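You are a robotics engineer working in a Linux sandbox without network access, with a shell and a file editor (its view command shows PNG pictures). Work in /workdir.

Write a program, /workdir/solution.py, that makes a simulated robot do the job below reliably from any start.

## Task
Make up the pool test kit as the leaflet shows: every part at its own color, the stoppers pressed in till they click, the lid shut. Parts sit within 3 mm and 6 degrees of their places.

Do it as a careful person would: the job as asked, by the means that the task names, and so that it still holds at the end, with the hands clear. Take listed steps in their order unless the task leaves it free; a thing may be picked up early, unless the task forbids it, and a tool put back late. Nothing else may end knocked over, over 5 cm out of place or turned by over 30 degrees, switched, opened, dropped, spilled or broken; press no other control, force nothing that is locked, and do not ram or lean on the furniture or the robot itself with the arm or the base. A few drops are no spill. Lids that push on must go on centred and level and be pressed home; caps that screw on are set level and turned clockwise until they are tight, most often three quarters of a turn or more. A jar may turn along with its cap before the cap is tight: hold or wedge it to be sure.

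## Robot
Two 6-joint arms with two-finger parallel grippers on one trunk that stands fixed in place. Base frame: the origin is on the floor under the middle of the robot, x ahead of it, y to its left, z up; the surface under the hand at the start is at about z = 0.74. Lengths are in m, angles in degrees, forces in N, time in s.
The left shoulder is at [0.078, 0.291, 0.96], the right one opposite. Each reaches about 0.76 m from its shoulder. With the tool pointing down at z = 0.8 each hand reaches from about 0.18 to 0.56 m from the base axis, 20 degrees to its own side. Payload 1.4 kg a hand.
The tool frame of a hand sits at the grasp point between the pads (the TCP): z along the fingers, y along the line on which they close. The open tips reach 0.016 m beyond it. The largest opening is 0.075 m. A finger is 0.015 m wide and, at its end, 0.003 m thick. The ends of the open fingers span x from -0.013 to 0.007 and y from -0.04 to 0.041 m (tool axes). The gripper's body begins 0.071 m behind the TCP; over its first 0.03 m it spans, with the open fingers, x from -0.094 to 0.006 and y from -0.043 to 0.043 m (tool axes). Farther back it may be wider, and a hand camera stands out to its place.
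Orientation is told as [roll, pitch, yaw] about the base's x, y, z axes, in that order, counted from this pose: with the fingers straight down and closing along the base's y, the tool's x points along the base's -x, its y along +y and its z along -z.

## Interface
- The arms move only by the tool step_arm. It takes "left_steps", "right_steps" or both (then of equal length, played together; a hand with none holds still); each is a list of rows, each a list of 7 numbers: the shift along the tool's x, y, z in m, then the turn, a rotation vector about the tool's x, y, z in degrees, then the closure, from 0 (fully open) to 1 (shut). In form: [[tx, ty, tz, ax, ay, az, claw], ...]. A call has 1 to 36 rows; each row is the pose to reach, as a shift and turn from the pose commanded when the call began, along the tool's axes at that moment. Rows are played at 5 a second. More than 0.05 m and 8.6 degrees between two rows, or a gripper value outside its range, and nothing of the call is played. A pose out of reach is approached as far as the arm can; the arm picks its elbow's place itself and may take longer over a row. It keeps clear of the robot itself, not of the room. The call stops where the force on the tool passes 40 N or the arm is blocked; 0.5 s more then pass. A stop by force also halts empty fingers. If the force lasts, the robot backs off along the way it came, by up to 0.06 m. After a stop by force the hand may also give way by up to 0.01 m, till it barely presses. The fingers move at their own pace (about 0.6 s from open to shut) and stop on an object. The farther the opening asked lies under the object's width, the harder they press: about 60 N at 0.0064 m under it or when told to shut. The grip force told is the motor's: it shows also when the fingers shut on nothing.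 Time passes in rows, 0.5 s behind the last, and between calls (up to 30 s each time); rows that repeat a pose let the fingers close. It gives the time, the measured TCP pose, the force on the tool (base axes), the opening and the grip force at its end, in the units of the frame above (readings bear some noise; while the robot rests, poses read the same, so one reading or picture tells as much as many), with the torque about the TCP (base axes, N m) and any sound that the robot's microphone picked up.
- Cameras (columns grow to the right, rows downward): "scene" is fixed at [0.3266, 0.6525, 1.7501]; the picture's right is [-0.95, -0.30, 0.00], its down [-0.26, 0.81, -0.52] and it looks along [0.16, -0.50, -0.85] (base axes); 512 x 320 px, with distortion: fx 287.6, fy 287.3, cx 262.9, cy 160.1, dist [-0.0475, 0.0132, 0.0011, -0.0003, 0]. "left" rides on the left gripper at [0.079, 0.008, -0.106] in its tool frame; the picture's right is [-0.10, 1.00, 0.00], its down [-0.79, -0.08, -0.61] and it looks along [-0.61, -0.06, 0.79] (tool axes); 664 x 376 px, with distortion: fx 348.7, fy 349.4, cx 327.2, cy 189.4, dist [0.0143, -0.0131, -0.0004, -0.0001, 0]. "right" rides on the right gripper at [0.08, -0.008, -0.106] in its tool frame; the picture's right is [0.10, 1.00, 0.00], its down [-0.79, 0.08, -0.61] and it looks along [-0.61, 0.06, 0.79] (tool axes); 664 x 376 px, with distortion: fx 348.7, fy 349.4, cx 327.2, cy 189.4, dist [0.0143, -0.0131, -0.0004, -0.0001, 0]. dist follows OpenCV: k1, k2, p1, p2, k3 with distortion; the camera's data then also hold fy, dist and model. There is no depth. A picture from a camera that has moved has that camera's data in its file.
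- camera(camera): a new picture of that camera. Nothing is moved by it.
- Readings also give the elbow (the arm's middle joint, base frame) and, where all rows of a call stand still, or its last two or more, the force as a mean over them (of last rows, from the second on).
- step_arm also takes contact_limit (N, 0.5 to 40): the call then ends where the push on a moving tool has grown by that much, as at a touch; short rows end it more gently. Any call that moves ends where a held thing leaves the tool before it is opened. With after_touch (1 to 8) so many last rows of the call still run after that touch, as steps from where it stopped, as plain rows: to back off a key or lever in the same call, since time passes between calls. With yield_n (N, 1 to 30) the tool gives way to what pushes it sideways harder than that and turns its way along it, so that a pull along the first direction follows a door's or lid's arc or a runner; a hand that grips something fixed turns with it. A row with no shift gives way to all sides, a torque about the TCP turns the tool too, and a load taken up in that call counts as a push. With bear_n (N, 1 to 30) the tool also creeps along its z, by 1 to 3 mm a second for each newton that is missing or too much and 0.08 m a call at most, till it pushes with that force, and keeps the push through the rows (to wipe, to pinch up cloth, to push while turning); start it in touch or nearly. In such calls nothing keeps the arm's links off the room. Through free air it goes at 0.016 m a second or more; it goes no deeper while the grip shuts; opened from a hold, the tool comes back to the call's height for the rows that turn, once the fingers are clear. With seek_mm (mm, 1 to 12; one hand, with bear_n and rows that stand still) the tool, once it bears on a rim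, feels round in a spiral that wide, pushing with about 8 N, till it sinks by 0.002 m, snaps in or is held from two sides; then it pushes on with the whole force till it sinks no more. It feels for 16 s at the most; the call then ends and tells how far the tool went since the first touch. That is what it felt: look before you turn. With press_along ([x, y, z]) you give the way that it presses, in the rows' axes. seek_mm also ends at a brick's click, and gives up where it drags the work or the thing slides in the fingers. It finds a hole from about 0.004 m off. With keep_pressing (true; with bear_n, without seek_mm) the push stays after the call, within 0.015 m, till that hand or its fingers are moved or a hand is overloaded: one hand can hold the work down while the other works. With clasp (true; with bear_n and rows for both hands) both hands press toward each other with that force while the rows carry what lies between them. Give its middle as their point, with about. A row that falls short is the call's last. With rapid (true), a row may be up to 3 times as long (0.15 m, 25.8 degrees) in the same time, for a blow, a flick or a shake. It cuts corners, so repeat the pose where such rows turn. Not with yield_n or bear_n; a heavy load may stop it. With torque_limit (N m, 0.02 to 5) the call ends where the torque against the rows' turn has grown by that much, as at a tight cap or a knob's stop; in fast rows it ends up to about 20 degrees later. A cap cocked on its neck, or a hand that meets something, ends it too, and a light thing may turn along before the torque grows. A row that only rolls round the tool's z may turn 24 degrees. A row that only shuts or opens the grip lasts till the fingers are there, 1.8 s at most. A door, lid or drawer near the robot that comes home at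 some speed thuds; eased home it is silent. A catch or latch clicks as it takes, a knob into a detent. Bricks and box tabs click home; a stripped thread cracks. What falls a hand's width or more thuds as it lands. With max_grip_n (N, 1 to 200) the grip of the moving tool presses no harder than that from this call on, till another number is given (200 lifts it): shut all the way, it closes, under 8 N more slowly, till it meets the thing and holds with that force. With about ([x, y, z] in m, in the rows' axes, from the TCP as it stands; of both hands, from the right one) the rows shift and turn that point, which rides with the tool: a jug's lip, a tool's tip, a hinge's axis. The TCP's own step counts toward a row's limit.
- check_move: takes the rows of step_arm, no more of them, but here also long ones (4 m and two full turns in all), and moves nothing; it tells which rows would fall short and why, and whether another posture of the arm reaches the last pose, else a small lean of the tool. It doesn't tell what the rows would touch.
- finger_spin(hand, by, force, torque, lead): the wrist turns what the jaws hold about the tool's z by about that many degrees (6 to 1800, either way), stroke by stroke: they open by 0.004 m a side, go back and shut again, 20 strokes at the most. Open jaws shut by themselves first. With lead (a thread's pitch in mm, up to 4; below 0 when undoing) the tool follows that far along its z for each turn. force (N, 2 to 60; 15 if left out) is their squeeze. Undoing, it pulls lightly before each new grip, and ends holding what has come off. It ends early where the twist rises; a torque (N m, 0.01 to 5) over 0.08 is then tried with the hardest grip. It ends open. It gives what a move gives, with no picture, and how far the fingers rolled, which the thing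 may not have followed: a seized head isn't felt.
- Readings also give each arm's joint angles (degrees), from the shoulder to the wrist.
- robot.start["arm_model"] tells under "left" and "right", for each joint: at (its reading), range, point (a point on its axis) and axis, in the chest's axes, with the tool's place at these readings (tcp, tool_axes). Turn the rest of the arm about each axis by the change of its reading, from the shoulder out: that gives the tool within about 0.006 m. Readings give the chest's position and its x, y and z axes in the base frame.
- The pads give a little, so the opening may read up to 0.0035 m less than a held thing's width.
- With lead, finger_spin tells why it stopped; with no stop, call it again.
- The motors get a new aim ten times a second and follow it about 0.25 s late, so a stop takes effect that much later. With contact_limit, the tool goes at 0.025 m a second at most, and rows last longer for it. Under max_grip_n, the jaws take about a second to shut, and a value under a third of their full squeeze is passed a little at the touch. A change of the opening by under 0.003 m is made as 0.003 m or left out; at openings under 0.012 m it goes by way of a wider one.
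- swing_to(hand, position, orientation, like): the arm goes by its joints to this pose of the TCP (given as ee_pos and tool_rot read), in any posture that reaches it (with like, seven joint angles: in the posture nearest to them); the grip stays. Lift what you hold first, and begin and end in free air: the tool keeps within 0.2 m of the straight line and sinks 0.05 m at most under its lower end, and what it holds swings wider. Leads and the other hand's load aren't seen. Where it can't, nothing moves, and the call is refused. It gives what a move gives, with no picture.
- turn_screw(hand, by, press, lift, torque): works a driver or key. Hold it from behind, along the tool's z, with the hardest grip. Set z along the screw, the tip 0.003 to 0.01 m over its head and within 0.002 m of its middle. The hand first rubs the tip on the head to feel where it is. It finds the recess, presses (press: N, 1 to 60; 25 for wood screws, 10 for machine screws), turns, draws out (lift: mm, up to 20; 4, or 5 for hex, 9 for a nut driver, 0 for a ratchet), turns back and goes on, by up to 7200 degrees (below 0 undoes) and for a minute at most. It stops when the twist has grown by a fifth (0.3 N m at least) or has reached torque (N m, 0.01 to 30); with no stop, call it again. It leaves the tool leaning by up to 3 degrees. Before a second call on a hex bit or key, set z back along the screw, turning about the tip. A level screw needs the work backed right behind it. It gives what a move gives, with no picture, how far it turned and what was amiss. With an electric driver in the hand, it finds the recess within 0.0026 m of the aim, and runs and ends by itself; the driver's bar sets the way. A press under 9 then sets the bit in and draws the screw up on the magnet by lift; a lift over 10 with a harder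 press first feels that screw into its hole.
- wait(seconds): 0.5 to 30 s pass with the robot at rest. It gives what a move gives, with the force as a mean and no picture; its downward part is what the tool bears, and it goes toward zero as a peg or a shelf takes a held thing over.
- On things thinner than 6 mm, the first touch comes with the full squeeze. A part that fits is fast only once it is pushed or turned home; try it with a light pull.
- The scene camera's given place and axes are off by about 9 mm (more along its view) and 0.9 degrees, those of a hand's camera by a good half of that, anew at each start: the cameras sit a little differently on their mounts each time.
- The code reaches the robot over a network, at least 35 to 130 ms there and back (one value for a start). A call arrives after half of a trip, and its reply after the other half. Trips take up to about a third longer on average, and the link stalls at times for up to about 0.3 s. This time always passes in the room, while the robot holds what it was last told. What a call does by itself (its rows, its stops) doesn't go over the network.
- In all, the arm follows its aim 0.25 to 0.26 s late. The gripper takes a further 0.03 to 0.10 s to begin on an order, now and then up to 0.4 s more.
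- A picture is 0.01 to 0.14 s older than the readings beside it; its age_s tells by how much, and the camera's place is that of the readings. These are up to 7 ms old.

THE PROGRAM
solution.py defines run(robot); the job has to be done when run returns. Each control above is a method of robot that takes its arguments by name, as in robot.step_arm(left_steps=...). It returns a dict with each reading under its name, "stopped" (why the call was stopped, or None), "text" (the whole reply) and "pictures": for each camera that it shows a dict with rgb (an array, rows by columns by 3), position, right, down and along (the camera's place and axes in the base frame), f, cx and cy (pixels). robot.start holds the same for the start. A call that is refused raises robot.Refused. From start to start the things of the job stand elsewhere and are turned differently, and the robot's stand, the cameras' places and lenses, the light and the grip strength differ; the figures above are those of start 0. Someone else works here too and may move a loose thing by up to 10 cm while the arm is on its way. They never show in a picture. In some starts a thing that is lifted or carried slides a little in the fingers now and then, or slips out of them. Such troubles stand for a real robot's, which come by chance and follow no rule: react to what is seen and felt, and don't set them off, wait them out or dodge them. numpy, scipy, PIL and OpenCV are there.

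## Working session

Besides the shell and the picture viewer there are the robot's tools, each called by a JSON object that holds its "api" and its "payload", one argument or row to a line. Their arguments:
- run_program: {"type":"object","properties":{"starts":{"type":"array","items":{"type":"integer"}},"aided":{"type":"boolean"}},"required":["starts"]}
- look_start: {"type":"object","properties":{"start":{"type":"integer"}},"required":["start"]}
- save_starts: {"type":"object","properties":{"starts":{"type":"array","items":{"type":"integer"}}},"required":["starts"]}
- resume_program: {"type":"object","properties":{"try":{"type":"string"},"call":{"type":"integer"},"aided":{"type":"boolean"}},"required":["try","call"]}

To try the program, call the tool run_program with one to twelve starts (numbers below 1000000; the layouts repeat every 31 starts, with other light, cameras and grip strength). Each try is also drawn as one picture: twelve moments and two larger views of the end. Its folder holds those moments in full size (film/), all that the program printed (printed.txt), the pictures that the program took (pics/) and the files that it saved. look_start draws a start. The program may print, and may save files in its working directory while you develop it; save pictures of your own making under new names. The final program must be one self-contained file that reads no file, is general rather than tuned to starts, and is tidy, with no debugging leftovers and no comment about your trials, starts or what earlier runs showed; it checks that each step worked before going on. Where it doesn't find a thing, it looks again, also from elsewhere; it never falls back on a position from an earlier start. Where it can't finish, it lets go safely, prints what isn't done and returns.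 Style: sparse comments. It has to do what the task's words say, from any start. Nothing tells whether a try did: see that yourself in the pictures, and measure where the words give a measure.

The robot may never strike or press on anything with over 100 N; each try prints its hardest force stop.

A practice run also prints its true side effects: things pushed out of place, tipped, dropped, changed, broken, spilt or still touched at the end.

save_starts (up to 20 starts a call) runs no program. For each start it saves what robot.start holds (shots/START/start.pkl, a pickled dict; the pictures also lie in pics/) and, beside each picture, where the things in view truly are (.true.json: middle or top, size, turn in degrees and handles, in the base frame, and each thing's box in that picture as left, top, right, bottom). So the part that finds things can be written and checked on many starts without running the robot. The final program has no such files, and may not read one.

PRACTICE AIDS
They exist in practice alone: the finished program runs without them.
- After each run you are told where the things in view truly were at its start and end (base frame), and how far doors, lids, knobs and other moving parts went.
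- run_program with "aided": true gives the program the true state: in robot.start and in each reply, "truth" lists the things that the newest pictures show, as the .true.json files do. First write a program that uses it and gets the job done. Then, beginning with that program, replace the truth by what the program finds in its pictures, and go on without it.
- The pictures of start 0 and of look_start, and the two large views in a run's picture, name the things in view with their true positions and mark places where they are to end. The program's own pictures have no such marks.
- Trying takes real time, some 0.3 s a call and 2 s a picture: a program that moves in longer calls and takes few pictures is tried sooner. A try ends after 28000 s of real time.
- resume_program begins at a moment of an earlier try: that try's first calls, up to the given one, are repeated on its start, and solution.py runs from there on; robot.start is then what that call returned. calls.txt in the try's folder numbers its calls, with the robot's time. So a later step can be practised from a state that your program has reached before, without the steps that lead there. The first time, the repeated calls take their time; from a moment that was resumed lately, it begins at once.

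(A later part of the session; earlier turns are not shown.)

```bash
cd /workdir && cat src/e_space.py src/f_arm.py src/h_plan.py
```

```text
# ---------------------------------------------------------------- keeping clear of things

THINGS_TOP = 0.105


def table_solid(height=0.0):
    return solid(shift(z=TABLE), (0.1, -2, -0.2), (2, 2, height))


CROSSBAR = solid(np.eye(4), (-0.3, -0.43, 0.8), (0.162, 0.43, 0.852))
KEEP_OUT = [solid(np.eye(4), (-0.3, -0.437, 0.794), (0.169, 0.437, 0.856))] + [
    solid(shift(*shoulder(side)), (-0.037, -0.057, -0.11), (0.077, 0.057, 0.005), True) for side in (1, -1)]
LINK_RADII = np.array([0.045, 0.035, 0.035, 0.035, 0.046, 0.04, 0.035, 0.035])


def link_points(arm, joints):
    """Points along the forearm and the wrist."""
    places = apply(arm.base, forward(arm.side, arm.true_joints(joints))[1])
    shares = np.array([[0, 1, 0, 0, 0], [0, 0.6, 0.4, 0, 0], [0, 0.4, 0.6, 0, 0], [0, 0.2, 0.8, 0, 0], [0, 0, 1, 0, 0],
                       [0, 0, 0.5, 0.5, 0], [0, 0, 0, 1, 0], [0, 0, 0, 0, 1]])
    return shares @ places


def arm_solids(arm, joints):
    hand = apply(arm.tool(joints), np.array([[0, 0, -0.01], [-0.06, 0, -0.07], [0.07, 0, -0.11]]))
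    return [solid(shift(*point), [-0.052] * 3, [0.052] * 3, True) for point in [*link_points(arm, joints), *hand]]


def gap_to(arm, joints, spheres, solids):
    """The least gap that the arm and the spheres on its tool leave, for each row of joint readings."""
    points = np.concatenate([apply(arm.tool(joints), spheres[:, :3]), link_points(arm, joints)], -2)
    return clearance(points, np.r_[spheres[:, 3], LINK_RADII], solids)


def gap_to_body(arm, joints, hand):
    """The robot keeps off its own body by its readings."""
    tools, places = forward(arm.side, joints)
    points = np.concatenate([apply(tools, hand[:, :3]), places[..., 2:, :]], -2)
    return clearance(points, np.r_[hand[:, 3], 0.05, 0.04, 0.04], KEEP_OUT)


def room_for(arm, joints, opening, solids):
    hand = hand_spheres(round(opening, 3))
    return np.minimum(gap_to(arm, joints, hand, solids), gap_to_body(arm, joints, hand))


def travel(start, end):
    return np.linalg.norm((end - start) * [1, 1, 0.8, 0.5, 0.5, 0.3], axis=-1)


def strain(joints):
    """A cost for postures in which the arm is hard to steer."""
    margin = np.degrees(joint_margin(joints))
    stretch = np.nan_to_num(-np.degrees(joints[..., 2]))
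    return np.where(margin > 2, np.maximum(0, 8 - margin) / 4 + (np.maximum(0, stretch - 30) / 15) ** 2, np.inf)


def tucked(arm, heading, radius=0.22, height=1.02, tilt=rad(10)):
    place = shoulder(arm.side) + [radius * np.cos(heading), radius * np.sin(heading), height - 0.96]
    return arm.joints_for(pose(tool_axes(heading, tilt), place))


def home(arm):
    return tucked(arm, rad(25) * arm.side)


def route(arm, goal, groups):
    """Waypoints that take the arm to `goal` with room to spare from each group of solids."""
    def rooms(path):
        return np.array([gap_to_body(arm, path, arm.hand())] + [gap_to(arm, path, arm.spheres(), solids) for solids in groups])

    def stopovers(joints):
        tool = arm.tool(joints)
        inward = -np.array([np.cos(joints[0]), np.sin(joints[0]), 0])
        moved = [shift(*(back * inward + rise * UP)) @ tool
                 for back in (0, 0.05, 0.13) for rise in (0, 0.04, 0.1, 0.17) if back or rise]
        others = [*arm.joints_for(np.array(moved)), tucked(arm, joints[0]), tucked(arm, joints[0], 0.26, 1.1)]
        return [joints] + [q for q in others if joint_margin(q) > 0]

    legs = {}

    def is_free(start, end):
        key = start.tobytes() + end.tobytes()
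        if key not in legs:
            path = np.linspace(start, end, 3 + int(travel(start, end) / 0.06))
            needed = np.minimum(ends[:, :1] + 0.04 * travel(arm.joints, path), ends[:, 1:] + 0.04 * travel(path, goal))
            legs[key] = np.all(rooms(path) > np.minimum(needed - 0.002, 0.018))
        return legs[key]

    ends = rooms(np.array([arm.joints, goal]))
    ways = [(arm.joints, a, b, goal) for a in stopovers(arm.joints) for b in stopovers(goal)]
    for way in sorted(ways, key=lambda way: sum(map(travel, way, way[1:]))):
        if is_free(*way[:2]) and is_free(*way[2:]) and is_free(*way[1:3]):
            return [end for start, end in zip(way, way[1:]) if end is not start]
    raise Trouble('no free way for the arm')


# ---------------------------------------------------------------- the arms

# The error model's terms and how large they may be: the stand's height and lean and the joints' sag,
# shared by both arms; then for each arm its joints' zeros, its camera's mount and its own mount.
SAG = rad([0.03, 0.08, 0.37, 1.15])
SHARED_SPREAD = np.r_[0.01, rad([1, 1, 0.03, 0.1, 0.15, 0.3])]
ARM_SPREAD = np.r_[[rad(2)] * 6, [0.006] * 3, [rad(0.6)] * 3, [0.001] * 3, [rad(0.1)] * 3]
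JOINT_PLAY = rad([0.12, 0.04, 0.04, 0.05, 0.08, 0.08])
# How far each joint stays behind its command: always, and for each N m that gravity puts on it.
FRICTION, LOAD_FRICTION = rad([0.14, 0.07, 0.19, 0.14, 0.2, 0.18]), rad([0, 0.03, 0, 0.075, 0, 0])
STIFFNESS = np.array([80, 80, 80, 15, 15, 15])
CHANCE_MISS = sigmas(3, 0.6)


def in_steps(poses, stride, swing=rad(4)):
    """Short steps along the straight lines through the poses, with a rest at the end."""
    steps = []
    for start, end in zip(poses, poses[1:]):
        change = six_of(inv(start) @ end)
        count = int(max(np.linalg.norm(change[:3]) / stride, np.linalg.norm(change[3:]) / swing)) + 1
        steps += [start @ step(change * (k + 1) / count) for k in range(count)]
    return steps + steps[-1:]


class Arm:
    def __init__(self, robot, name):
        self.robot, self.name = robot, name
        self.side = 1 if name == 'left' else -1
        self.read(robot.start)
        data = robot.start['pictures'][name]
        axes = Rotation.from_matrix(np.c_[data['right'], data['down'], data['along']]).as_matrix()
        self.given_lens = inv(forward(self.side, self.joints)[0]) @ pose(axes, data['position'])
        self.set_errors(np.zeros(len(SHARED_SPREAD)), np.zeros(len(ARM_SPREAD)))
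        self.claw, self.aim = 1 - self.gap / WIDEST, self.reading()
        self.balance = np.ones(3, np.float32)
        self.load, self.weight, self.way_out, self.sounds = np.zeros((0, 4)), 0.0, [], ''
        self.shunned, self.case_seen = [], None

    def set_errors(self, shared, own):
        chest, mount = shift(z=0.96), shift(*shoulder(self.side))
        self.base = chest @ step([0, 0, *shared[:3], 0]) @ inv(chest) @ mount @ step(own[12:]) @ inv(mount)
        self.sag = np.r_[0, SAG + shared[3:], 0]
        self.zeros = own[:6]
        self.lens = self.given_lens @ step(own[6:12])

    def read(self, reply):
        def value(key):
            return np.array(reply[f'{self.name}_{key}'], float)
        a = value('joint angles')
        told = rad([-self.side * a[0], a[1], a[3] - 90, a[4], self.side * (a[5] - 90), -self.side * a[6]])
        roll, pitch, yaw = rad(value('tool_rot'))
        solved = inverse(self.side, pose(tool_axes(yaw, -pitch, roll), value('ee_pos')))
        self.joints = (told + solved) / 2 if np.all(abs(solved - told) < rad(0.5)) else told
        self.gap, self.grip, self.force = float(value('finger_gap')), float(value('grip_force')), value('contact_force')
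        self.reply = reply

    def true_joints(self, joints):
        return joints + self.zeros + self.sag * gravity_torques(self.side, joints)

    def tool(self, joints=None):
        """Where the tool truly is at these readings."""
        return self.base @ forward(self.side, self.true_joints(self.joints if joints is None else joints))[0]

    def joints_for(self, tool):
        joints = inverse(self.side, inv(self.base) @ tool) - self.zeros
        return joints - self.sag * gravity_torques(self.side, joints)

    def reading(self):
        return forward(self.side, self.joints)[0]

    def hand(self):
        return hand_spheres(round(max(self.gap, (1 - self.claw) * WIDEST), 3))

    def spheres(self):
        return np.r_[self.hand(), self.load]

    def send(self, aims, **options):
        """Commands these poses, which are told as the readings are, one a row."""
        aims = in_steps([self.aim, *aims], 0.048, rad(8.3))[:-1]
        for first in range(0, len(aims), 36):
            rows = [six_of(inv(self.aim) @ aim) for aim in aims[first:first + 36]]
            rows = [[*map(float, row[:3]), *map(float, np.degrees(row[3:])), float(self.claw)] for row in rows]
            try:
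                self.read(self.robot.step_arm(**{f'{self.name}_steps': rows}, **options))
            except self.robot.Refused as reason:
                self.aim = self.reading()
                raise Trouble(f'a move was refused: {reason}') from None
            self.sounds += str(self.reply.get('heard') or '')
            self.aim = aims[first + len(rows) - 1]
            short = any('out of reach' in key for key in self.reply)
            if self.reply['stopped'] or short and np.linalg.norm((self.aim - self.reading())[:3, 3]) > 0.006:
                self.aim = self.reading()
                self.shunned.append(self.tool())
                raise Trouble(f'the {self.name} arm was stopped: {self.reply["stopped"] or "out of reach"}')

    def play(self, path, touching=False, **options):
        """Runs through joint readings, aiming ahead of them by what friction and the load will take."""
        path, leads = np.array(path), [0]
        bands = FRICTION + LOAD_FRICTION * abs(gravity_torques(self.side, path))
        for change, band in zip(np.diff([self.joints, *path], axis=0), bands):
            leads.append(np.clip(leads[-1] + 5 * change, -band, band))
        tools = forward(self.side, path)[0]
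        levers = (forward(self.side, path[:, None] + 1e-5 * np.eye(6))[0][..., 2, 3] - tools[:, 2, 3:]) / 1e-5
        self.send(forward(self.side, path + leads[1:] + self.weight * levers / STIFFNESS)[0], **options)
        if len(path) > 3 and not touching:
            self.aim = self.aim @ step(0.25 * np.clip(six_of(inv(tools[-1]) @ self.reading()), -CHANCE_MISS, CHANCE_MISS))

    def between(self, start, end, stride=0.04, swing=rad(7)):
        """Readings from start to end, the last steps shorter."""
        tools = forward(self.side, np.linspace(start, end, 9))[0]
        steps = [six_of(inv(a) @ b) for a, b in zip(tools, tools[1:])]
        count = 8 * max(max(np.linalg.norm(s[:3]) / stride, np.linalg.norm(s[3:]) / swing) for s in steps)
        if count <= 1:
            return [end]
        weights = np.r_[0.5, np.ones(int(np.ceil(count - 1))), 0.5]
        return list(start + (np.cumsum(weights) / weights.sum())[:, None] * (end - start))

    def follow(self, waypoints, **options):
        path, last = [], self.joints
        for joints in waypoints:
            path += self.between(last, joints) + [joints]
            last = joints
        if path:
            self.play(path, **options)

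    def glide(self, tools, stride=0.015, **options):
        """Goes through true tool poses in straight lines."""
        joints = self.joints_for(np.array(in_steps([self.tool(), *tools], stride)))
        if not np.isfinite(joints).all():
            raise Trouble(f'out of the {self.name} arm\'s reach')
        self.play(joints, **options)

    def miss(self, tool, point=np.zeros(3)):
        """How far this point of the tool is from where it should be."""
        return apply(tool, point) - apply(self.tool(), point)

    def settle(self, tool, tolerance, point=np.zeros(3), tries=3):
        """Corrects for what was left of the last move."""
        extra = np.zeros(3)
        for _ in range(tries):
            if np.linalg.norm(self.miss(tool, point) * [1, 1, 0.5]) > tolerance:
                self.glide([shift(*extra) @ tool])
                extra += 0.6 * self.miss(tool, point)

    def ease(self):
        """Ends a push by aiming at where the tool is."""
        self.send(in_steps([self.aim, self.reading()], 0.015))

    def set_gap(self, gap, **options):
        self.claw = float(np.clip(1 - gap / WIDEST, 0, 1))
        self.send([self.aim] * 2, **options)

    def look(self):
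        self.read(self.robot.wait(seconds=0.7))
        return Picture(self.robot.camera(camera=self.name)['pictures'][self.name], self)


def fit_fingers(pictures):
    """The tool's pose as its own camera sees it, with the information on it."""
    blend = copy.copy(pictures[0])
    blend.rgb = np.percentile([p.rgb for p in pictures], 75, axis=0).astype(np.uint8)
    outline = Outline()
    for sign in (1, -1):
        corners = [(FINGER_FRONT, sign * (blend.gap / 2 + thick), z) for z, thick in FINGER_SIDE]
        for start, end in zip(corners, corners[1:]):
            outline.line(start, end, (0, sign, 0), (0.7, 0.7, 0.7), 0.001)
        outline.add((FINGER_FRONT, sign * (blend.gap / 2 + 0.001), FINGER_TIP), (0, 1, 0), UP, (0.7, 0.7, 0.7))
    fit = Fit(blend, blend.tool, ARM_SPREAD[6:12], lambda _: outline.array(), known_step,
              np.zeros_like(blend.hand), (30, 15, 7, 3, 2, 1.5))
    return inv(blend.camera) @ fit.pose, fit


FINGER_SIDE = np.array([[14, 2.6], [0, 5.0], [-11, 7.0], [-44, 21.0]]) * MM
FINGER_TIP = 0.016


def calibrate(arms, sightings, case, fingers):
    """Fits the arms' errors and the case's pose to (picture, camera in the case, information) sightings."""
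    spread = np.r_[0.1, 0.1, 1, SHARED_SPREAD, ARM_SPREAD, ARM_SPREAD]
    edge = 3 + len(SHARED_SPREAD)

    def use(x):
        for arm, own in zip(arms, x[edge:].reshape(2, -1)):
            arm.set_errors(x[3:edge], own)
        return standing(case[0, 3] + x[0], case[1, 3] + x[1], yaw_of(case) + x[2])

    whiten = []
    for picture, camera, information in sightings:
        seen = play_covariance(picture, case) + inv(information)
        whiten.append(inv(np.linalg.cholesky(seen)))

    def misses(x):
        frame, rows = use(x), [x / spread]
        for arm in arms:
            mine = [k for k, sighting in enumerate(sightings) if sighting[0].arm is arm]
            if mine:
                cameras = arm.tool(np.array([sightings[k][0].joints for k in mine])) @ arm.lens
                rows += [whiten[k] @ six_of(inv(frame) @ camera @ inv(sightings[k][1]))
                         for k, camera in zip(mine, cameras)]
            if arm in fingers:
                rows.append(six_of(arm.lens @ fingers[arm])[:3] / 0.0005)
        return np.concatenate(rows)

    result = least_squares(misses, np.zeros(len(spread)), x_scale=spread, loss='soft_l1', f_scale=2.5, max_nfev=25)
    return use(result.x), result


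def play_covariance(picture, frame):
    """How the joints' play makes a thing at `frame` seem to move, in the thing's own axes."""
    arm = picture.arm
    tools = arm.tool(picture.joints + np.r_[np.zeros((1, 6)), np.diag(JOINT_PLAY)])
    moves = np.array([six_of(inv(frame) @ tool @ inv(tools[0]) @ frame) for tool in tools[1:]])
    return moves.T @ moves + np.diag(np.r_[[0.0004] * 3, [rad(0.03)] * 3] ** 2)


# ---------------------------------------------------------------- choosing grips

PAD = np.array([-0.002, 0.0, 0.006])
TILTS = np.arange(-50, 71, 5)
CARRY = THINGS_TOP + 0.005


class Grip:
    """A way to hold a part: the tool's pose in the part's frame."""

    def __init__(self, tool, width, cost=0.0):
        self.tool, self.width, self.cost = tool, width, cost


def grips_for(part, holds):
    grips = []
    for (yaw, point, width, cost), tilt in itertools.product(holds, TILTS):
        tool = pose(tool_axes(rad(yaw), rad(tilt)), point) @ shift(*-PAD)
        spheres = hand_spheres(width + 0.012)
        if clearance(apply(tool, spheres[:, :3]), spheres[:, 3], part.solids(np.eye(4))) > 0.002 * (width > 0) - 0.001:
            grips.append(Grip(tool, width, cost + max(0, 15 - tilt) / 15 + max(0, tilt - 30) / 20))
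    return grips


def laden_ways(tools, bottom, depth):
    """Ways to leave with the part, as costs and world shifts: straight up, or also back or ahead."""
    rise = max(TABLE + CARRY - bottom, depth + 0.025, 0.04)
    free = max(depth + 0.01, 0.35 * rise)
    ways = [(0.0, [(0, 0), (0, 0.25 * rise), (0, 0.6 * rise), (0, rise)]),
            (0.5, [(0, 0), (0, free), (0.015, 0.6 * free + 0.4 * rise), (0.04, rise)])]
    if not depth:
        ways += [(1.5, [(0, 0), (0.03, 0.007), (0.07, 0.012), (0.1, rise)])]
    back = np.cross(UP, tools[:, :3, 1])
    ways += [(cost + 0.3, [(-b, u) for b, u in way]) for cost, way in ways[1:]]
    return [(cost, np.stack([b * back + u * UP for b, u in way], 1)) for cost, way in ways]


def empty_ways(tools):
    """Ways for the open hand to leave, ending where its camera sees the part well."""
    out, back = -tools[:, :3, 2], np.cross(UP, tools[:, :3, 1])
    spheres = hand_spheres(0.04)
    lowest = (apply(tools, spheres[:, :3])[..., 2] - spheres[:, 3]).min(1) + 0.085 * out[:, 2]
    rise = np.maximum(TABLE + CARRY - lowest, 0)[:, None]
    end = 0.085 * out + rise * (UP + 0.5 * back)
    return [(0.0, np.stack([0 * out, 0.025 * out, 0.055 * out, end], 1)),
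            (0.5, np.stack([0 * out, 0 * out + 0.025 * UP, end * (0.3 + 0.6 * UP), end], 1))]


class Reach:
    """An arm's way to a grip: the tool's pose, the fingers' opening, and the shifts that lead away from it."""

    def __init__(self, cost=np.inf, tool=None, opening=0.0, empty=None, laden=None):
        self.cost, self.tool, self.opening, self.empty, self.laden = cost, tool, opening, empty, laden
        self.drop, self.lid_lowered = 0.0, False


def cheapest(arm, tools, ways, gaps, solids, wanted):
    """For each tool pose the cost, the shifts and the opening of its best way out."""
    costs, chosen, openings = np.full(len(tools), np.inf), np.zeros((len(tools), 4, 3)), np.zeros(len(tools))
    for extra, shifts in ways:
        joints = arm.joints_for(pose(position=shifts) @ tools[:, None])
        effort = extra + 0.2 * strain(joints).max(1)
        for gap, penalty in gaps:
            keep = np.flatnonzero(effort + penalty < costs)
            if len(keep):
                room = room_for(arm, joints[keep], gap, solids).min(1)
                cost = effort[keep] + penalty + np.where(room > 0.0005, 4 * np.maximum(0, 1 - room / wanted) ** 2, np.inf)
                better = keep[cost < costs[keep]]
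                costs[keep] = np.minimum(cost, costs[keep])
                chosen[better], openings[better] = shifts[better], gap
    return costs, chosen, openings


def reaches(arm, part, frame, grips, solids, socket=(), depth=0.0, taking=True, skew=(0, 0, 0)):
    """The best Reach for each grip on the part at `frame`, where it is sunk `depth` deep in the `socket` solids.

    With a skew, a turn in the part's axes, the hand comes at an angle and the shutting fingers turn the part.
    """
    spins = np.array([standing(0, 0, a, 0) for a in (np.arange(0, 2 * np.pi, rad(10)) if part.round else [0])])
    owner = np.repeat(np.arange(len(grips)), len(spins))
    in_part = np.array([grip.tool for grip in grips])[owner]
    tools = frame @ np.tile(spins, (len(grips), 1, 1)) @ in_part
    tools[:, :3, :3] = turn(frame[:3, :3] @ rad(skew)) @ tools[:, :3, :3]
    widths = np.array([grip.width for grip in grips])[owner]
    joints = arm.joints_for(tools)
    costs = 0.6 * strain(joints) + 0.3 * abs(joints[:, 5])
    for failed in arm.shunned:
        apart = tools - failed
        costs += 1.5 * (np.linalg.norm(apart[:, :3, 3], axis=1) < 0.05) * (np.linalg.norm(apart[:, :3, :3], axis=(1, 2)) < 0.6)
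    usable = np.flatnonzero(np.isfinite(costs) & (abs(tools[:, 2, 1]) < 0.3) & (tools[:, 2, 2] < -0.2))
    best, body = [Reach() for _ in grips], part.spheres()
    around = [*solids, *socket, table_solid()]
    wanted, askew = 0.012 if taking else 0.006, any(skew)
    for width in set(widths[usable]):
        mine = usable[widths[usable] == width]
        mine = mine[room_for(arm, joints[mine], width + 0.006, around) > 0.0005]
        if not len(mine):
            continue
        gaps = [(width + 0.024, 0), (width + 0.012, 1)] if taking else [(width + 0.01, 0), (width + 0.006, 0.5)]
        if askew:
            gaps = [(0.074, 0), (width + 0.026, 0.3), (width + 0.016, 0.6)]
        coming, empty, openings = cheapest(arm, tools[mine], empty_ways(tools[mine]), gaps,
                                           around + part.solids(frame) * askew, wanted)
        centres = apply(tools[mine] @ inv(in_part[mine]), body[:, :3])[:, None]
        ways = [(np.where(clearance(centres + shifts[:, int(not askew):, None], body[:, 3], solids).min(1) > 0.001,
                          cost, np.inf), shifts)
                for cost, shifts in laden_ways(tools[mine], (centres[..., 2] - body[:, 3]).min(), depth)]
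        going, laden, _ = cheapest(arm, tools[mine], ways, [(width, 0)], around, wanted)
        for k, cost, *rest in zip(mine, costs[mine] + coming + going, openings, empty, laden):
            if cost < best[owner[k]].cost:
                best[owner[k]] = Reach(cost, tools[k], *rest)
    return best


def costs_of(options):
    return np.array([option.cost for option in options])


def better_of(first, second, extra, **marks):
    """Grip by grip the cheaper Reach, where those of `second` cost `extra` more and carry the marks."""
    for reach in second:
        vars(reach).update(marks, cost=reach.cost + extra)
    return [min(pair, key=lambda reach: reach.cost) for pair in zip(first, second)]


def tab_tool(case, angle, tilt):
    """The tool's pose for pinching the lid's tab across its width, so that the tab can swivel in the fingers."""
    return pose(tool_axes(yaw_of(case), tilt), apply(lid_frame(case, angle), TAB_PINCH)) @ shift(z=-0.009)


def lid_path(arm, case, angles, solids):
    """Tool poses that lead the lid through as many of these angles as the arm can, and their cost."""
    tilts, totals, tools = rad(np.arange(10, 71, 5)), [], []
    for angle in angles:
        tools.append(tab_tool(case, angle, tilts))
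        away = [shift(z=z) @ tools[-1] if totals else tools[-1] @ shift(z=-z) for z in (0, 0.03, 0.07)]
        joints = arm.joints_for(np.array(away[:2] if angle > rad(25) and totals else away))
        room = room_for(arm, np.nan_to_num(joints), 0.066, solids + lid_solids(case, angle)[:-1])
        cost = np.where(room > 0.001, strain(joints) + np.maximum(0, 1 - room / 0.012), np.inf).max(0)
        cost = cost + abs(tilts - rad(45))
        if totals:
            before = np.pad(totals[-1], 1, constant_values=np.inf)
            cost = cost + np.min([before[:-2] + 0.3, before[1:-1], before[2:] + 0.3], 0)
        if not np.isfinite(cost.min()):
            break
        totals.append(cost)
    path, near = [], np.ones(len(tilts), bool)
    for total, choices in reversed(list(zip(totals, tools))):
        k = np.where(near, total, np.inf).argmin()
        path.insert(0, choices[k])
        near = abs(np.arange(len(tilts)) - k) <= 1
    return path, totals[-1].min() / len(totals) if totals else np.inf
```

```bash
cd /workdir && cat src/i_job.py src/j_sight.py
```

```text
# ---------------------------------------------------------------- finding the parts

SEARCH_ORDER = ('yellow', 'orange', 'red', 'purple', 'blue', 'green', 'pink', 'black', 'brown', 'rack', 'block',
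                'tube', 'white', 'teal stopper', 'yellow stopper', 'red stopper')
SURE, LIKELY = 0.68, 0.5


class Scene(Bench):
    """Where the parts are."""

    def __init__(self, robot):
        super().__init__(robot)
        self.parts = make_parts()
        self.rack = Rack(self.parts)

    def things(self, *without):
        return [piece for part in (*self.parts.values(), self.rack)
                if part.pose is not None and not part.lost and part not in without for piece in part.solids(part.pose)]

    def base_of(self, part):
        return part.host.pose if part.host else self.case

    def seat_of(self, part):
        return self.base_of(part) @ part.seat

    def set_case(self, frame):
        self.case = standing(*frame[:2, 3], yaw_of(frame))
        for part in self.parts.values():
            if part.placed:
                part.pose = self.seat_of(part)

    def note(self, thing, frame):
        thing.pose, thing.lost = frame, False
        if thing is self.rack:
            for part, place in self.rack.members.items():
                self.note(part, frame @ place)
        if frame[1, 3] > self.case[1, 3] - 0.12:
            self.free_depth = max(self.free_depth, apply(inv(self.case), frame[:3, 3])[0] + 0.055)

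    def searcher(self, pictures, middle=None, radius=1.0):
        low, high = np.array([0.12, -0.66]), np.array([0.88, 0.66])
        if middle is not None:
            low, high = np.maximum(low, middle[:2] - radius), np.minimum(high, middle[:2] + radius)
        return Search(pictures, low, high, self.screens() + [case_box(self.case)])

    def opaque(self, *without):
        return self.screens() + [case_box(self.case)] + self.things(self.parts['block'], self.parts['tube'], *without)

    def candidates(self, search, thing, lying=False):
        own = [thing, *self.rack.members] if thing is self.rack else [thing]
        taken, search.screens = self.things(*own) + [case_box(self.case)], self.opaque(*own)
        found = search.find(thing, taken)
        if lying and thing is not self.rack:
            found += [(share - 0.05, frame) for share, frame in search.find(thing, taken, True)]
        doubtful = [self.leaflet_space()]
        found = [(share + thing.faint - 0.1 * (clearance(frame[None, :3, 3], 0.01, doubtful) < 0), frame) for share, frame in found]
        return sorted(found, key=lambda result: -result[0])

    def look_around(self, middle, radius, most):
        grid = np.linspace(-radius, radius, 7)
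        points = np.array([(middle[0] + x, middle[1] + y, TABLE + 0.035) for x in grid for y in grid])
        return self.survey(points[clearance(points[:, None], 0.0, [case_box(self.case)]) > 0], sharp=0.28, most=most)

    def pin_down(self, thing, found, lying=False):
        """Takes the best candidate if it is beyond doubt, or else the one that a closer look bears out."""
        debug(' candidates', thing.name, [f'{s:.2f} {f[0,3]:.3f},{f[1,3]:.3f} {lean_of(f):.0f}' for s, f in found[:3]])
        if found and found[0][0] > SURE and all(
                share < found[0][0] - 0.12 or np.linalg.norm(frame[:3, 3] - found[0][1][:3, 3]) < 0.03
                for share, frame in found[1:]):
            self.note(thing, found[0][1])
            return
        closer = []
        for share, frame in found[:3]:
            if share > max(0.25, found[0][0] - 0.25) and not any(share > SURE for share, _ in closer):
                middle = apply(frame, thing.height / 2 * UP)
                pictures = self.look_around(middle, 0.02, 3)
                if pictures:
                    closer += self.candidates(self.searcher(pictures, middle, 0.11), thing, lying)[:1]
        debug(' closer', [f'{s:.2f} {f[0,3]:.3f},{f[1,3]:.3f} {lean_of(f):.0f}' for s, f in closer])
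        share, frame = max(closer + found[:1], key=lambda result: result[0], default=(0, None))
        if share > LIKELY:
            self.note(thing, frame)

    def find_parts(self):
        self.survey(SURVEYED, self.pictures)
        search = self.searcher(self.pictures[:])
        things = [self.parts.get(name, self.rack) for name in SEARCH_ORDER]
        for thing in things:
            self.pin_down(thing, self.candidates(search, thing))
        for thing in things:
            if thing.lost:
                self.find_again(thing)

    def find_again(self, part):
        """Looks near where the part was last, then ever farther."""
        thing = self.rack if part in self.rack.members else part
        thing.lost, thing.sunk, pictures = True, False, []
        for radius in (1.0, 1.0) if thing.pose is None else (0.12, 0.25, 1.0):
            if radius < 1:
                middle = apply(thing.pose, thing.height / 2 * UP)
                pictures += self.look_around(middle, radius, 6)
                search = self.searcher(pictures, middle, radius + 0.1)
            else:
                pictures += self.survey(SURVEYED)
                search = self.searcher(pictures)
            self.pin_down(thing, self.candidates(search, thing, True), True)
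            if not thing.lost:
                part.sought = True
                return
        raise Stuck(f'the {thing.name} was not found')

    def free_spots(self, room, count):
        """Well spread places among the parts' first places that are clear and handy."""
        cells = np.array([(x, y, TABLE + 0.015) for x in np.arange(0.2, 0.6, 0.02) for y in np.arange(-0.5, 0.5, 0.02)])
        inside = [cv2.pointPolygonTest(self.work_area, (float(x), float(y)), True) > room - 0.035 for x, y, _ in cells]
        reach = np.min([np.linalg.norm((cells - shoulder(arm.side))[:, :2], axis=1) for arm in self.arms], 0)
        shadow = solid(self.case, (-CASE_HALF[0], -CASE_HALF[1], 0), (0.5, CASE_HALF[1], RIM))
        clear = clearance(cells[:, None], room - 0.02, self.things() + [shadow]) > 0.02
        cells = cells[inside & clear & (reach > 0.2) & (reach < 0.46)]
        spots = list(cells[np.argsort(np.linalg.norm(cells - self.case[:3, 3], axis=1))[:1]])
        while 0 < len(spots) < min(count, len(cells)):
            spots.append(cells[np.argmax(np.min([np.linalg.norm(cells - spot, axis=1) for spot in spots], 0))])
        return [shift(x, y, TABLE) for x, y, _ in spots]

    def mark_work_area(self):
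        corners = apply(self.case, np.array([(x, y, 0) for x in (-0.1, 0.1) for y in (-0.16, 0.16)]))
        places = [part.pose[:3, 3] for part in self.parts.values()]
        self.work_area = cv2.convexHull(np.float32(np.r_[corners, places][:, :2]))


# ---------------------------------------------------------------- planning

EASY, RELAY_COST, LID_COST = 6.0, 4.0, 5.0
LID_ANGLES = rad(np.arange(110, -1, -5))
LOWERED_STEPS = 18


class Planner(Scene):
    def surroundings(self, arm, part, lid=LID_OPEN, other_joints=None):
        other = self.other(arm)
        return (self.things(part, part.host, self.rack) + [CROSSBAR, self.leaflet_space()]
                + lid_solids(self.case, lid) + arm_solids(other, home(other) if other_joints is None else other_joints))

    def socket(self, part):
        return case_solids(self.case) + (part.host.solids(part.host.pose) if part.host else [])

    def table_reaches(self, arm, part, frame, grips, solids, skew=(0, 0, 0)):
        rack = self.rack.solids(self.rack.pose)
        if part.sunk:
            return reaches(arm, part, frame, grips, solids + rack, self.socket(part), part.depth)
        solids = solids + self.socket(part)
        if part in self.rack.members:
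            return reaches(arm, part, frame, grips, solids, rack, self.rack.height)
        return reaches(arm, part, frame, grips, solids + rack, skew=skew)

    def pick_reaches(self, part, grips):
        """Each arm's Reach for each grip; where the open lid is in the way, the other arm holds it lowered."""
        def with_solids(arm, solids):
            found = self.table_reaches(arm, part, part.pose, grips, solids)
            for skew in part.skews if costs_of(found).min() > 2 and lean_of(part.pose) < 0.3 and not part.sunk else ():
                found = better_of(found, self.table_reaches(arm, part, part.pose, grips, solids, skew),
                                  2 + abs(skew[0]) / 4 + abs(skew[2]) / 12)
            return found

        found = [with_solids(arm, self.surroundings(arm, part)) for arm in self.arms]
        if min((costs_of(mine) + costs_of(grips)).min() for mine in found) > LID_COST:
            for k, arm in enumerate(self.arms):
                other = self.other(arm)
                path, _ = self.way_for_lid(other, LID_ANGLES[:LOWERED_STEPS])
                if len(path) > LOWERED_STEPS / 2:
                    solids = self.surroundings(arm, part, LID_ANGLES[len(path) - 1], other.joints_for(path[-1]))
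                    found[k] = better_of(found[k], with_solids(arm, solids), LID_COST, lid_lowered=True)
        return found[0] + found[1]

    def seat_reaches(self, arm, part, grips, wanted):
        solids = self.surroundings(arm, part) + self.rack.solids(self.rack.pose)
        found = np.array([Reach() for _ in grips])
        for drop, cost in part.drops:
            chosen = np.flatnonzero(wanted & (costs_of(found) > cost))
            if len(chosen):
                raised = reaches(arm, part, shift(z=drop) @ self.seat_of(part), [grips[k] for k in chosen], solids,
                                 self.socket(part), part.depth - drop, False)
                found[chosen] = better_of(found[chosen], raised, cost, drop=drop)
        return found

    def way_for_lid(self, arm, angles):
        other = self.other(arm)
        solids = self.things() + wall_solids(self.case) + arm_solids(other, home(other)) + [CROSSBAR, table_solid()]
        return lid_path(arm, self.case, angles, solids)

    def first_hop(self, part, grips, entry):
        """Chooses among all arms and grips, which cost `entry` to get, and where to bring the part with it.

        Where no grip suits the seat, the part is first stood on the table and gripped anew.
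        Gives the choice's index, the Reach for letting go, and whether that is at the seat.
        """
        def at_seat(wanted):
            return [reach for arm, mine in zip(self.arms, wanted.reshape(2, -1))
                    for reach in self.seat_reaches(arm, part, grips, mine)]

        own, least = np.tile(costs_of(grips), 2), entry.min()
        stations = [at_seat(entry + own < least + EASY)]
        onward = costs_of(stations[0])[None]
        for lying in (False, True):
            if (entry + own + onward).min() > least + (30 if lying else EASY):
                if not lying:
                    stations = [at_seat(np.isfinite(own))]
                for spot in self.free_spots(max(part.half[0], lying * part.height / 2) + 0.035, 4 if lying else 7):
                    for stance in part.stances(30)[lying] if lying or part.stands else ():
                        stations.append([reach for arm in self.arms for reach in self.table_reaches(
                            arm, part, spot @ stance, grips, self.surroundings(arm, part))])
                costs = onward = np.array([costs_of(station) for station in stations])
                rest = np.r_[0, np.full(len(costs) - 1, np.inf)]
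                for _ in range(4):
                    onward = costs + rest[:, None]
                    rest[1:] = RELAY_COST + (costs[1:] + own + onward.min(0)).min(1)
        totals = entry + own + onward
        station, choice = np.unravel_index(totals.argmin(), totals.shape)
        debug(' plan', totals.min(), 'entry', entry[choice], 'own', own[choice], 'station', station, len(stations))
        if not np.isfinite(totals.min()):
            part.lost = True
            raise Trouble('no grip brings it to its place')
        return choice, stations[station][choice], station == 0


# ---------------------------------------------------------------- measuring at close range

# How well a part's pose in the tool is known: across the pads, along them, and along them once it may have slid.
PINNED, FRESH, LOOSE = sigmas((0, 0.7, 0), (0.6, 0, 0.8)), sigmas((1.5, 0, 1.5), (0, 1, 0)), sigmas((3, 0, 3), (0, 5, 0))
PICTURE_ERROR = covariance(sigmas(0.3, 0.15))


def unspun(part, frame, like):
    """A round part's turn about its axis means nothing, so it is kept as it was."""
    return frame @ standing(0, 0, -yaw_of(inv(like) @ frame) * part.round, 0)


class Gauge(Planner):
    """Measures parts on the table, in the fingers and in their seats.

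    A hand's own camera hardly sees how a part swings between its fingers, so the other hand may watch from the side.
    """

    def __init__(self, robot):
        super().__init__(robot)
        self.carrier = self.watcher = self.held = self.gripped = None

    def sight(self, picture, part, prior, solids):
        """Fits a part that rests near `prior`."""
        lean = 2.3 if part in self.rack.members or part.sunk else 0.3
        middle = shift(*apply(prior, part.height / 2 * UP * (lean_of(prior) > 0.5)))
        fit = fit_part(picture, part, prior, spread_at(sigmas((6, 6, 1.5), (lean, lean, 6)), inv(middle) @ prior), solids)
        draw('see', picture, [fit])
        debug(' seen', fit.share, fit.hits, six_of(inv(prior) @ fit.pose) * 1e3)
        return unspun(part, fit.pose, prior), fit

    def fit_slid(self, picture, part, tool, solids, hidden):
        """The best fit among the ways in which the part may have slid in the fingers of `tool`."""
        starts = [shift(*-slid * tool[2, :3]) @ pose(turn([0, swing, 0])) @ self.held
                  for slid in (0, 0.007, 0.014) for swing in rad([0, 12, -12, 25, -25])]
        fits = [fit_part(picture, part, tool @ held, spread_at(PINNED + LOOSE, held), solids, WIDE_AND_NARROW[:1], hidden)
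                for held in starts]
        return max(fits, key=lambda fit: fit.hits * fit.share)

    def measure_held(self, picture, part):
        """Corrects the part's pose in the fingers; tells whether it may have slid."""
        held, doubt = self.gripped
        hidden, solids = np.zeros_like(picture.hand), self.socket(part)
        fit = fit_part(picture, part, picture.tool @ held, doubt + spread_at(PINNED, held) + PICTURE_ERROR, solids, hidden=hidden)
        debug(' held', fit.share, fit.hits, fit.swell, six_of(inv(picture.tool @ held) @ fit.pose) * 1e3, true_of(part))
        self.held = unspun(part, inv(picture.tool) @ fit.pose, held) if fit.share > 0.25 else held
        draw('held', picture, [fit])
        if self.watcher or part.snug or fit.share > 0.55:
            return False
        other = self.fit_slid(picture, part, picture.tool, solids, hidden)
        return fit.hits < 10 or other.share > 1.3 * fit.share + 0.08

    def sight_case(self, picture, solids):
        """Notes where the rings put the case for this arm as it stands; tells whether they were found."""
        arm = picture.arm
        prior, doubt = arm.case_seen = arm.case_seen or (self.case, covariance(sigmas(4, 0.6)))
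        rings = fit_case(picture, prior, doubt + play_covariance(picture, prior), solids, WIDE_AND_NARROW)
        debug(' case', arm.name, rings.share, rings.hits, six_of(inv(self.case) @ rings.pose) * 1e3)
        draw('case', picture, [rings])
        if rings.hits > 15 and rings.share > 0.55:
            arm.case_seen = rings.pose, rings.covariance
            change = six_of(inv(self.case) @ rings.pose)
            if rings.hits > 60 and (np.linalg.norm(change[:2]) > 0.005 or abs(change[5]) > rad(1.2)):
                self.set_case(rings.pose)
        return rings.share > 0.4 or rings.tried < 40

    def sight_seat(self, picture, part, frame):
        """The part's seat as this picture shows it, while the part is at `frame`."""
        base = picture.arm.case_seen[0]
        if part.host:
            base = base @ part.host.seat
            host = fit_part(picture, part.host, base, sigmas((0.7, 0.7, 0.3), (0.25, 0.25, 0.4)),
                            part.solids(frame) + self.things(part, part.host) + case_solids(self.case))
            debug(' host', host.share, host.hits, six_of(inv(base) @ host.pose) * 1e3)
            draw('host', picture, [host])
            if host.share > 0.4:
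                base = unspun(part.host, host.pose, base)
        return base @ part.seat

    def post_watcher(self, arm, part, tools):
        """Brings the other camera to where it sees across the fingers, which will take these poses."""
        other = self.other(arm)
        points = apply(self.seat_of(part), np.outer(part.depth + np.array([0.006, part.height / 2, part.height]), UP))
        swept = [piece for joints in arm.joints_for(np.array(tools)) for piece in arm_solids(arm, joints)]
        joints, cameras = self.views(other, points[1], 0.15, 0.36, 3000, swept)
        rays = cameras[:, :3, 3] - points[1]
        shown = unhidden(cameras[:, None, :3, 3], points, self.opaque(part)).mean(1)
        merit = abs(unit(rays) @ tools[0][:3, 1]) * shown ** 2 * np.minimum(0.22 / np.linalg.norm(rays, axis=1), 1)
        apart = link_points(other, joints)[:, :, None] - np.array([frame[:3, 3] for frame, _, _ in swept])
        merit *= np.clip(np.linalg.norm(apart, axis=-1).min((1, 2)) / 0.19, 0, 1) ** 2
        for k in np.argsort(0.04 * travel(other.joints, joints) - merit)[:3]:
            try:
                other.claw = 1.0
                self.move(other, joints[k])
            except Trouble:
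                continue
            debug(' watcher', merit[k], shown[k], rays[k])
            self.watcher = other
            return

    def watch(self, part, frame):
        """The watcher's picture, without what the other hand hides."""
        picture, arm = self.watcher.look(), self.other(self.watcher)
        picture.paint(picture.hand, hand_pieces(arm.gap), arm.tool(), 4)
        self.sight_case(picture, part.solids(frame) + self.things(part))
        return picture

    def measure_from_side(self, part):
        arm = self.carrier
        picture = self.watch(part, arm.tool() @ self.held)
        (own_case, own_doubt), (case, doubt) = arm.case_seen, self.watcher.case_seen
        tool = case @ inv(own_case) @ arm.tool()
        self.held = self.gripped[0]
        prior, solids = tool @ self.held, self.opaque(part)
        loose, own_doubt = spread_at(LOOSE, self.held), spread_at(own_doubt, inv(case) @ prior)
        doubt = loose + spread_at(PINNED, self.held) + own_doubt + spread_at(doubt, inv(case) @ prior) + PICTURE_ERROR
        fit = fit_part(picture, part, prior, doubt, solids)
        if fit.share < 0.55:
            fit = max(fit, self.fit_slid(picture, part, tool, solids, None), key=lambda fit: fit.hits * fit.share)
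        seen = six_of(inv(prior) @ unspun(part, fit.pose, prior))
        debug(' side', fit.share, fit.hits, fit.swell, seen * 1e3)
        draw('side', picture, [fit])
        if fit.share > 0.45 and fit.hits > 8:
            gain = inv(doubt + inv(fit.information))
            frame = arm.tool() @ self.held
            arm.case_seen = frame @ step(-own_doubt @ gain @ seen) @ inv(frame) @ own_case, arm.case_seen[1]
            self.gripped = self.held @ step(loose @ gain @ seen), loose - loose @ gain @ loose

    def tab_shows(self, angle):
        """Looks from either side whether the lid stands at this angle."""
        place = lid_frame(self.case, angle) @ Tab.place
        for arm in self.arms:
            joints, cameras = self.views(arm, place[:3, 3], 0.2, 0.4, 2000)
            rays = unit(cameras[:, :3, 3] - place[:3, 3]) @ self.case[:3, :3]
            wanted = unit(np.array([-np.sin(angle), arm.side, 1]))
            for picture in self.tour(arm, list(joints[np.argsort(-rays @ wanted)[:1]])):
                fit = fit_part(picture, Tab('tab'), place, sigmas(4, 1))
                debug(' tab', angle, fit.share, fit.hits, six_of(inv(place) @ fit.pose) * 1e3, true_of(self.parts['stirrer']))
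                draw('lid', picture, [fit])
                if fit.share > 0.5 and fit.hits > 15 and np.linalg.norm((fit.pose - place)[:3, 3]) < 0.012:
                    return True
        return False

    def seating(self, arm, part):
        """The part's pose in its seat's frame as the hands see it now, or None if it is not seen there."""
        pictures = [self.watch(part, part.pose)] if self.watcher else []
        pictures.append(arm.look())
        self.sight_case(pictures[-1], self.things())
        return self.fit_in_seat(part, pictures, [self.sight_seat(picture, part, part.pose) for picture in pictures])

    def inspect(self, part):
        """The same, from views chosen for it."""
        points = apply(self.seat_of(part), np.outer(np.linspace(0.55, 1, 4) * part.height, UP))
        pictures, seats = self.survey(points, sharp=0.19, most=3, screens=self.opaque(part)), []
        for picture in pictures:
            picture.arm.case_seen = None
            self.sight_case(picture, self.things())
            seats.append(self.sight_seat(picture, part, part.pose))
        return self.fit_in_seat(part, pictures, seats)

    def fit_in_seat(self, part, pictures, seats):
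        solids = self.opaque(part) + self.socket(part)

        def fit_from(offset):
            doubt, fits = covariance(sigmas((1.2, 1.2, 4), (3, 3, 3) if part.snug else 1)), []
            for picture, seat in zip(pictures, seats):
                fits.append(fit_part(picture, part, seat @ offset, doubt, solids))
                if fits[-1].share > 0.3:
                    offset, doubt = inv(seat) @ fits[-1].pose, fits[-1].covariance + 2 * PICTURE_ERROR
            return (sum(fit.hits for fit in fits) + 3) / (sum(fit.tried for fit in fits) + 5), offset, fits

        share, offset, fits = fit_from(np.eye(4))
        if share < 0.55:
            lean, rise = (0.4, 0.004) if part.clicks else (0.1, 0.0)
            starts = [shift(z=z) for z in (0.007, 0.014, part.depth)] + [
                step([0, 0, rise, lean * np.cos(a), lean * np.sin(a), 0]) for a in rad(np.arange(0, 360, 60)) if part.snug]
            best = max(map(fit_from, starts), key=lambda result: result[0])
            if best[0] > share + 0.15:
                share, offset, fits = best
        for picture, fit in zip(pictures, fits):
            draw('done' + picture.arm.name, picture, [fit])
        debug(' done', share, [(fit.hits, fit.tried) for fit in fits], six_of(offset) * 1e3, true_of(part))
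        return unspun(part, offset, np.eye(4)) if share > 0.3 else None
```

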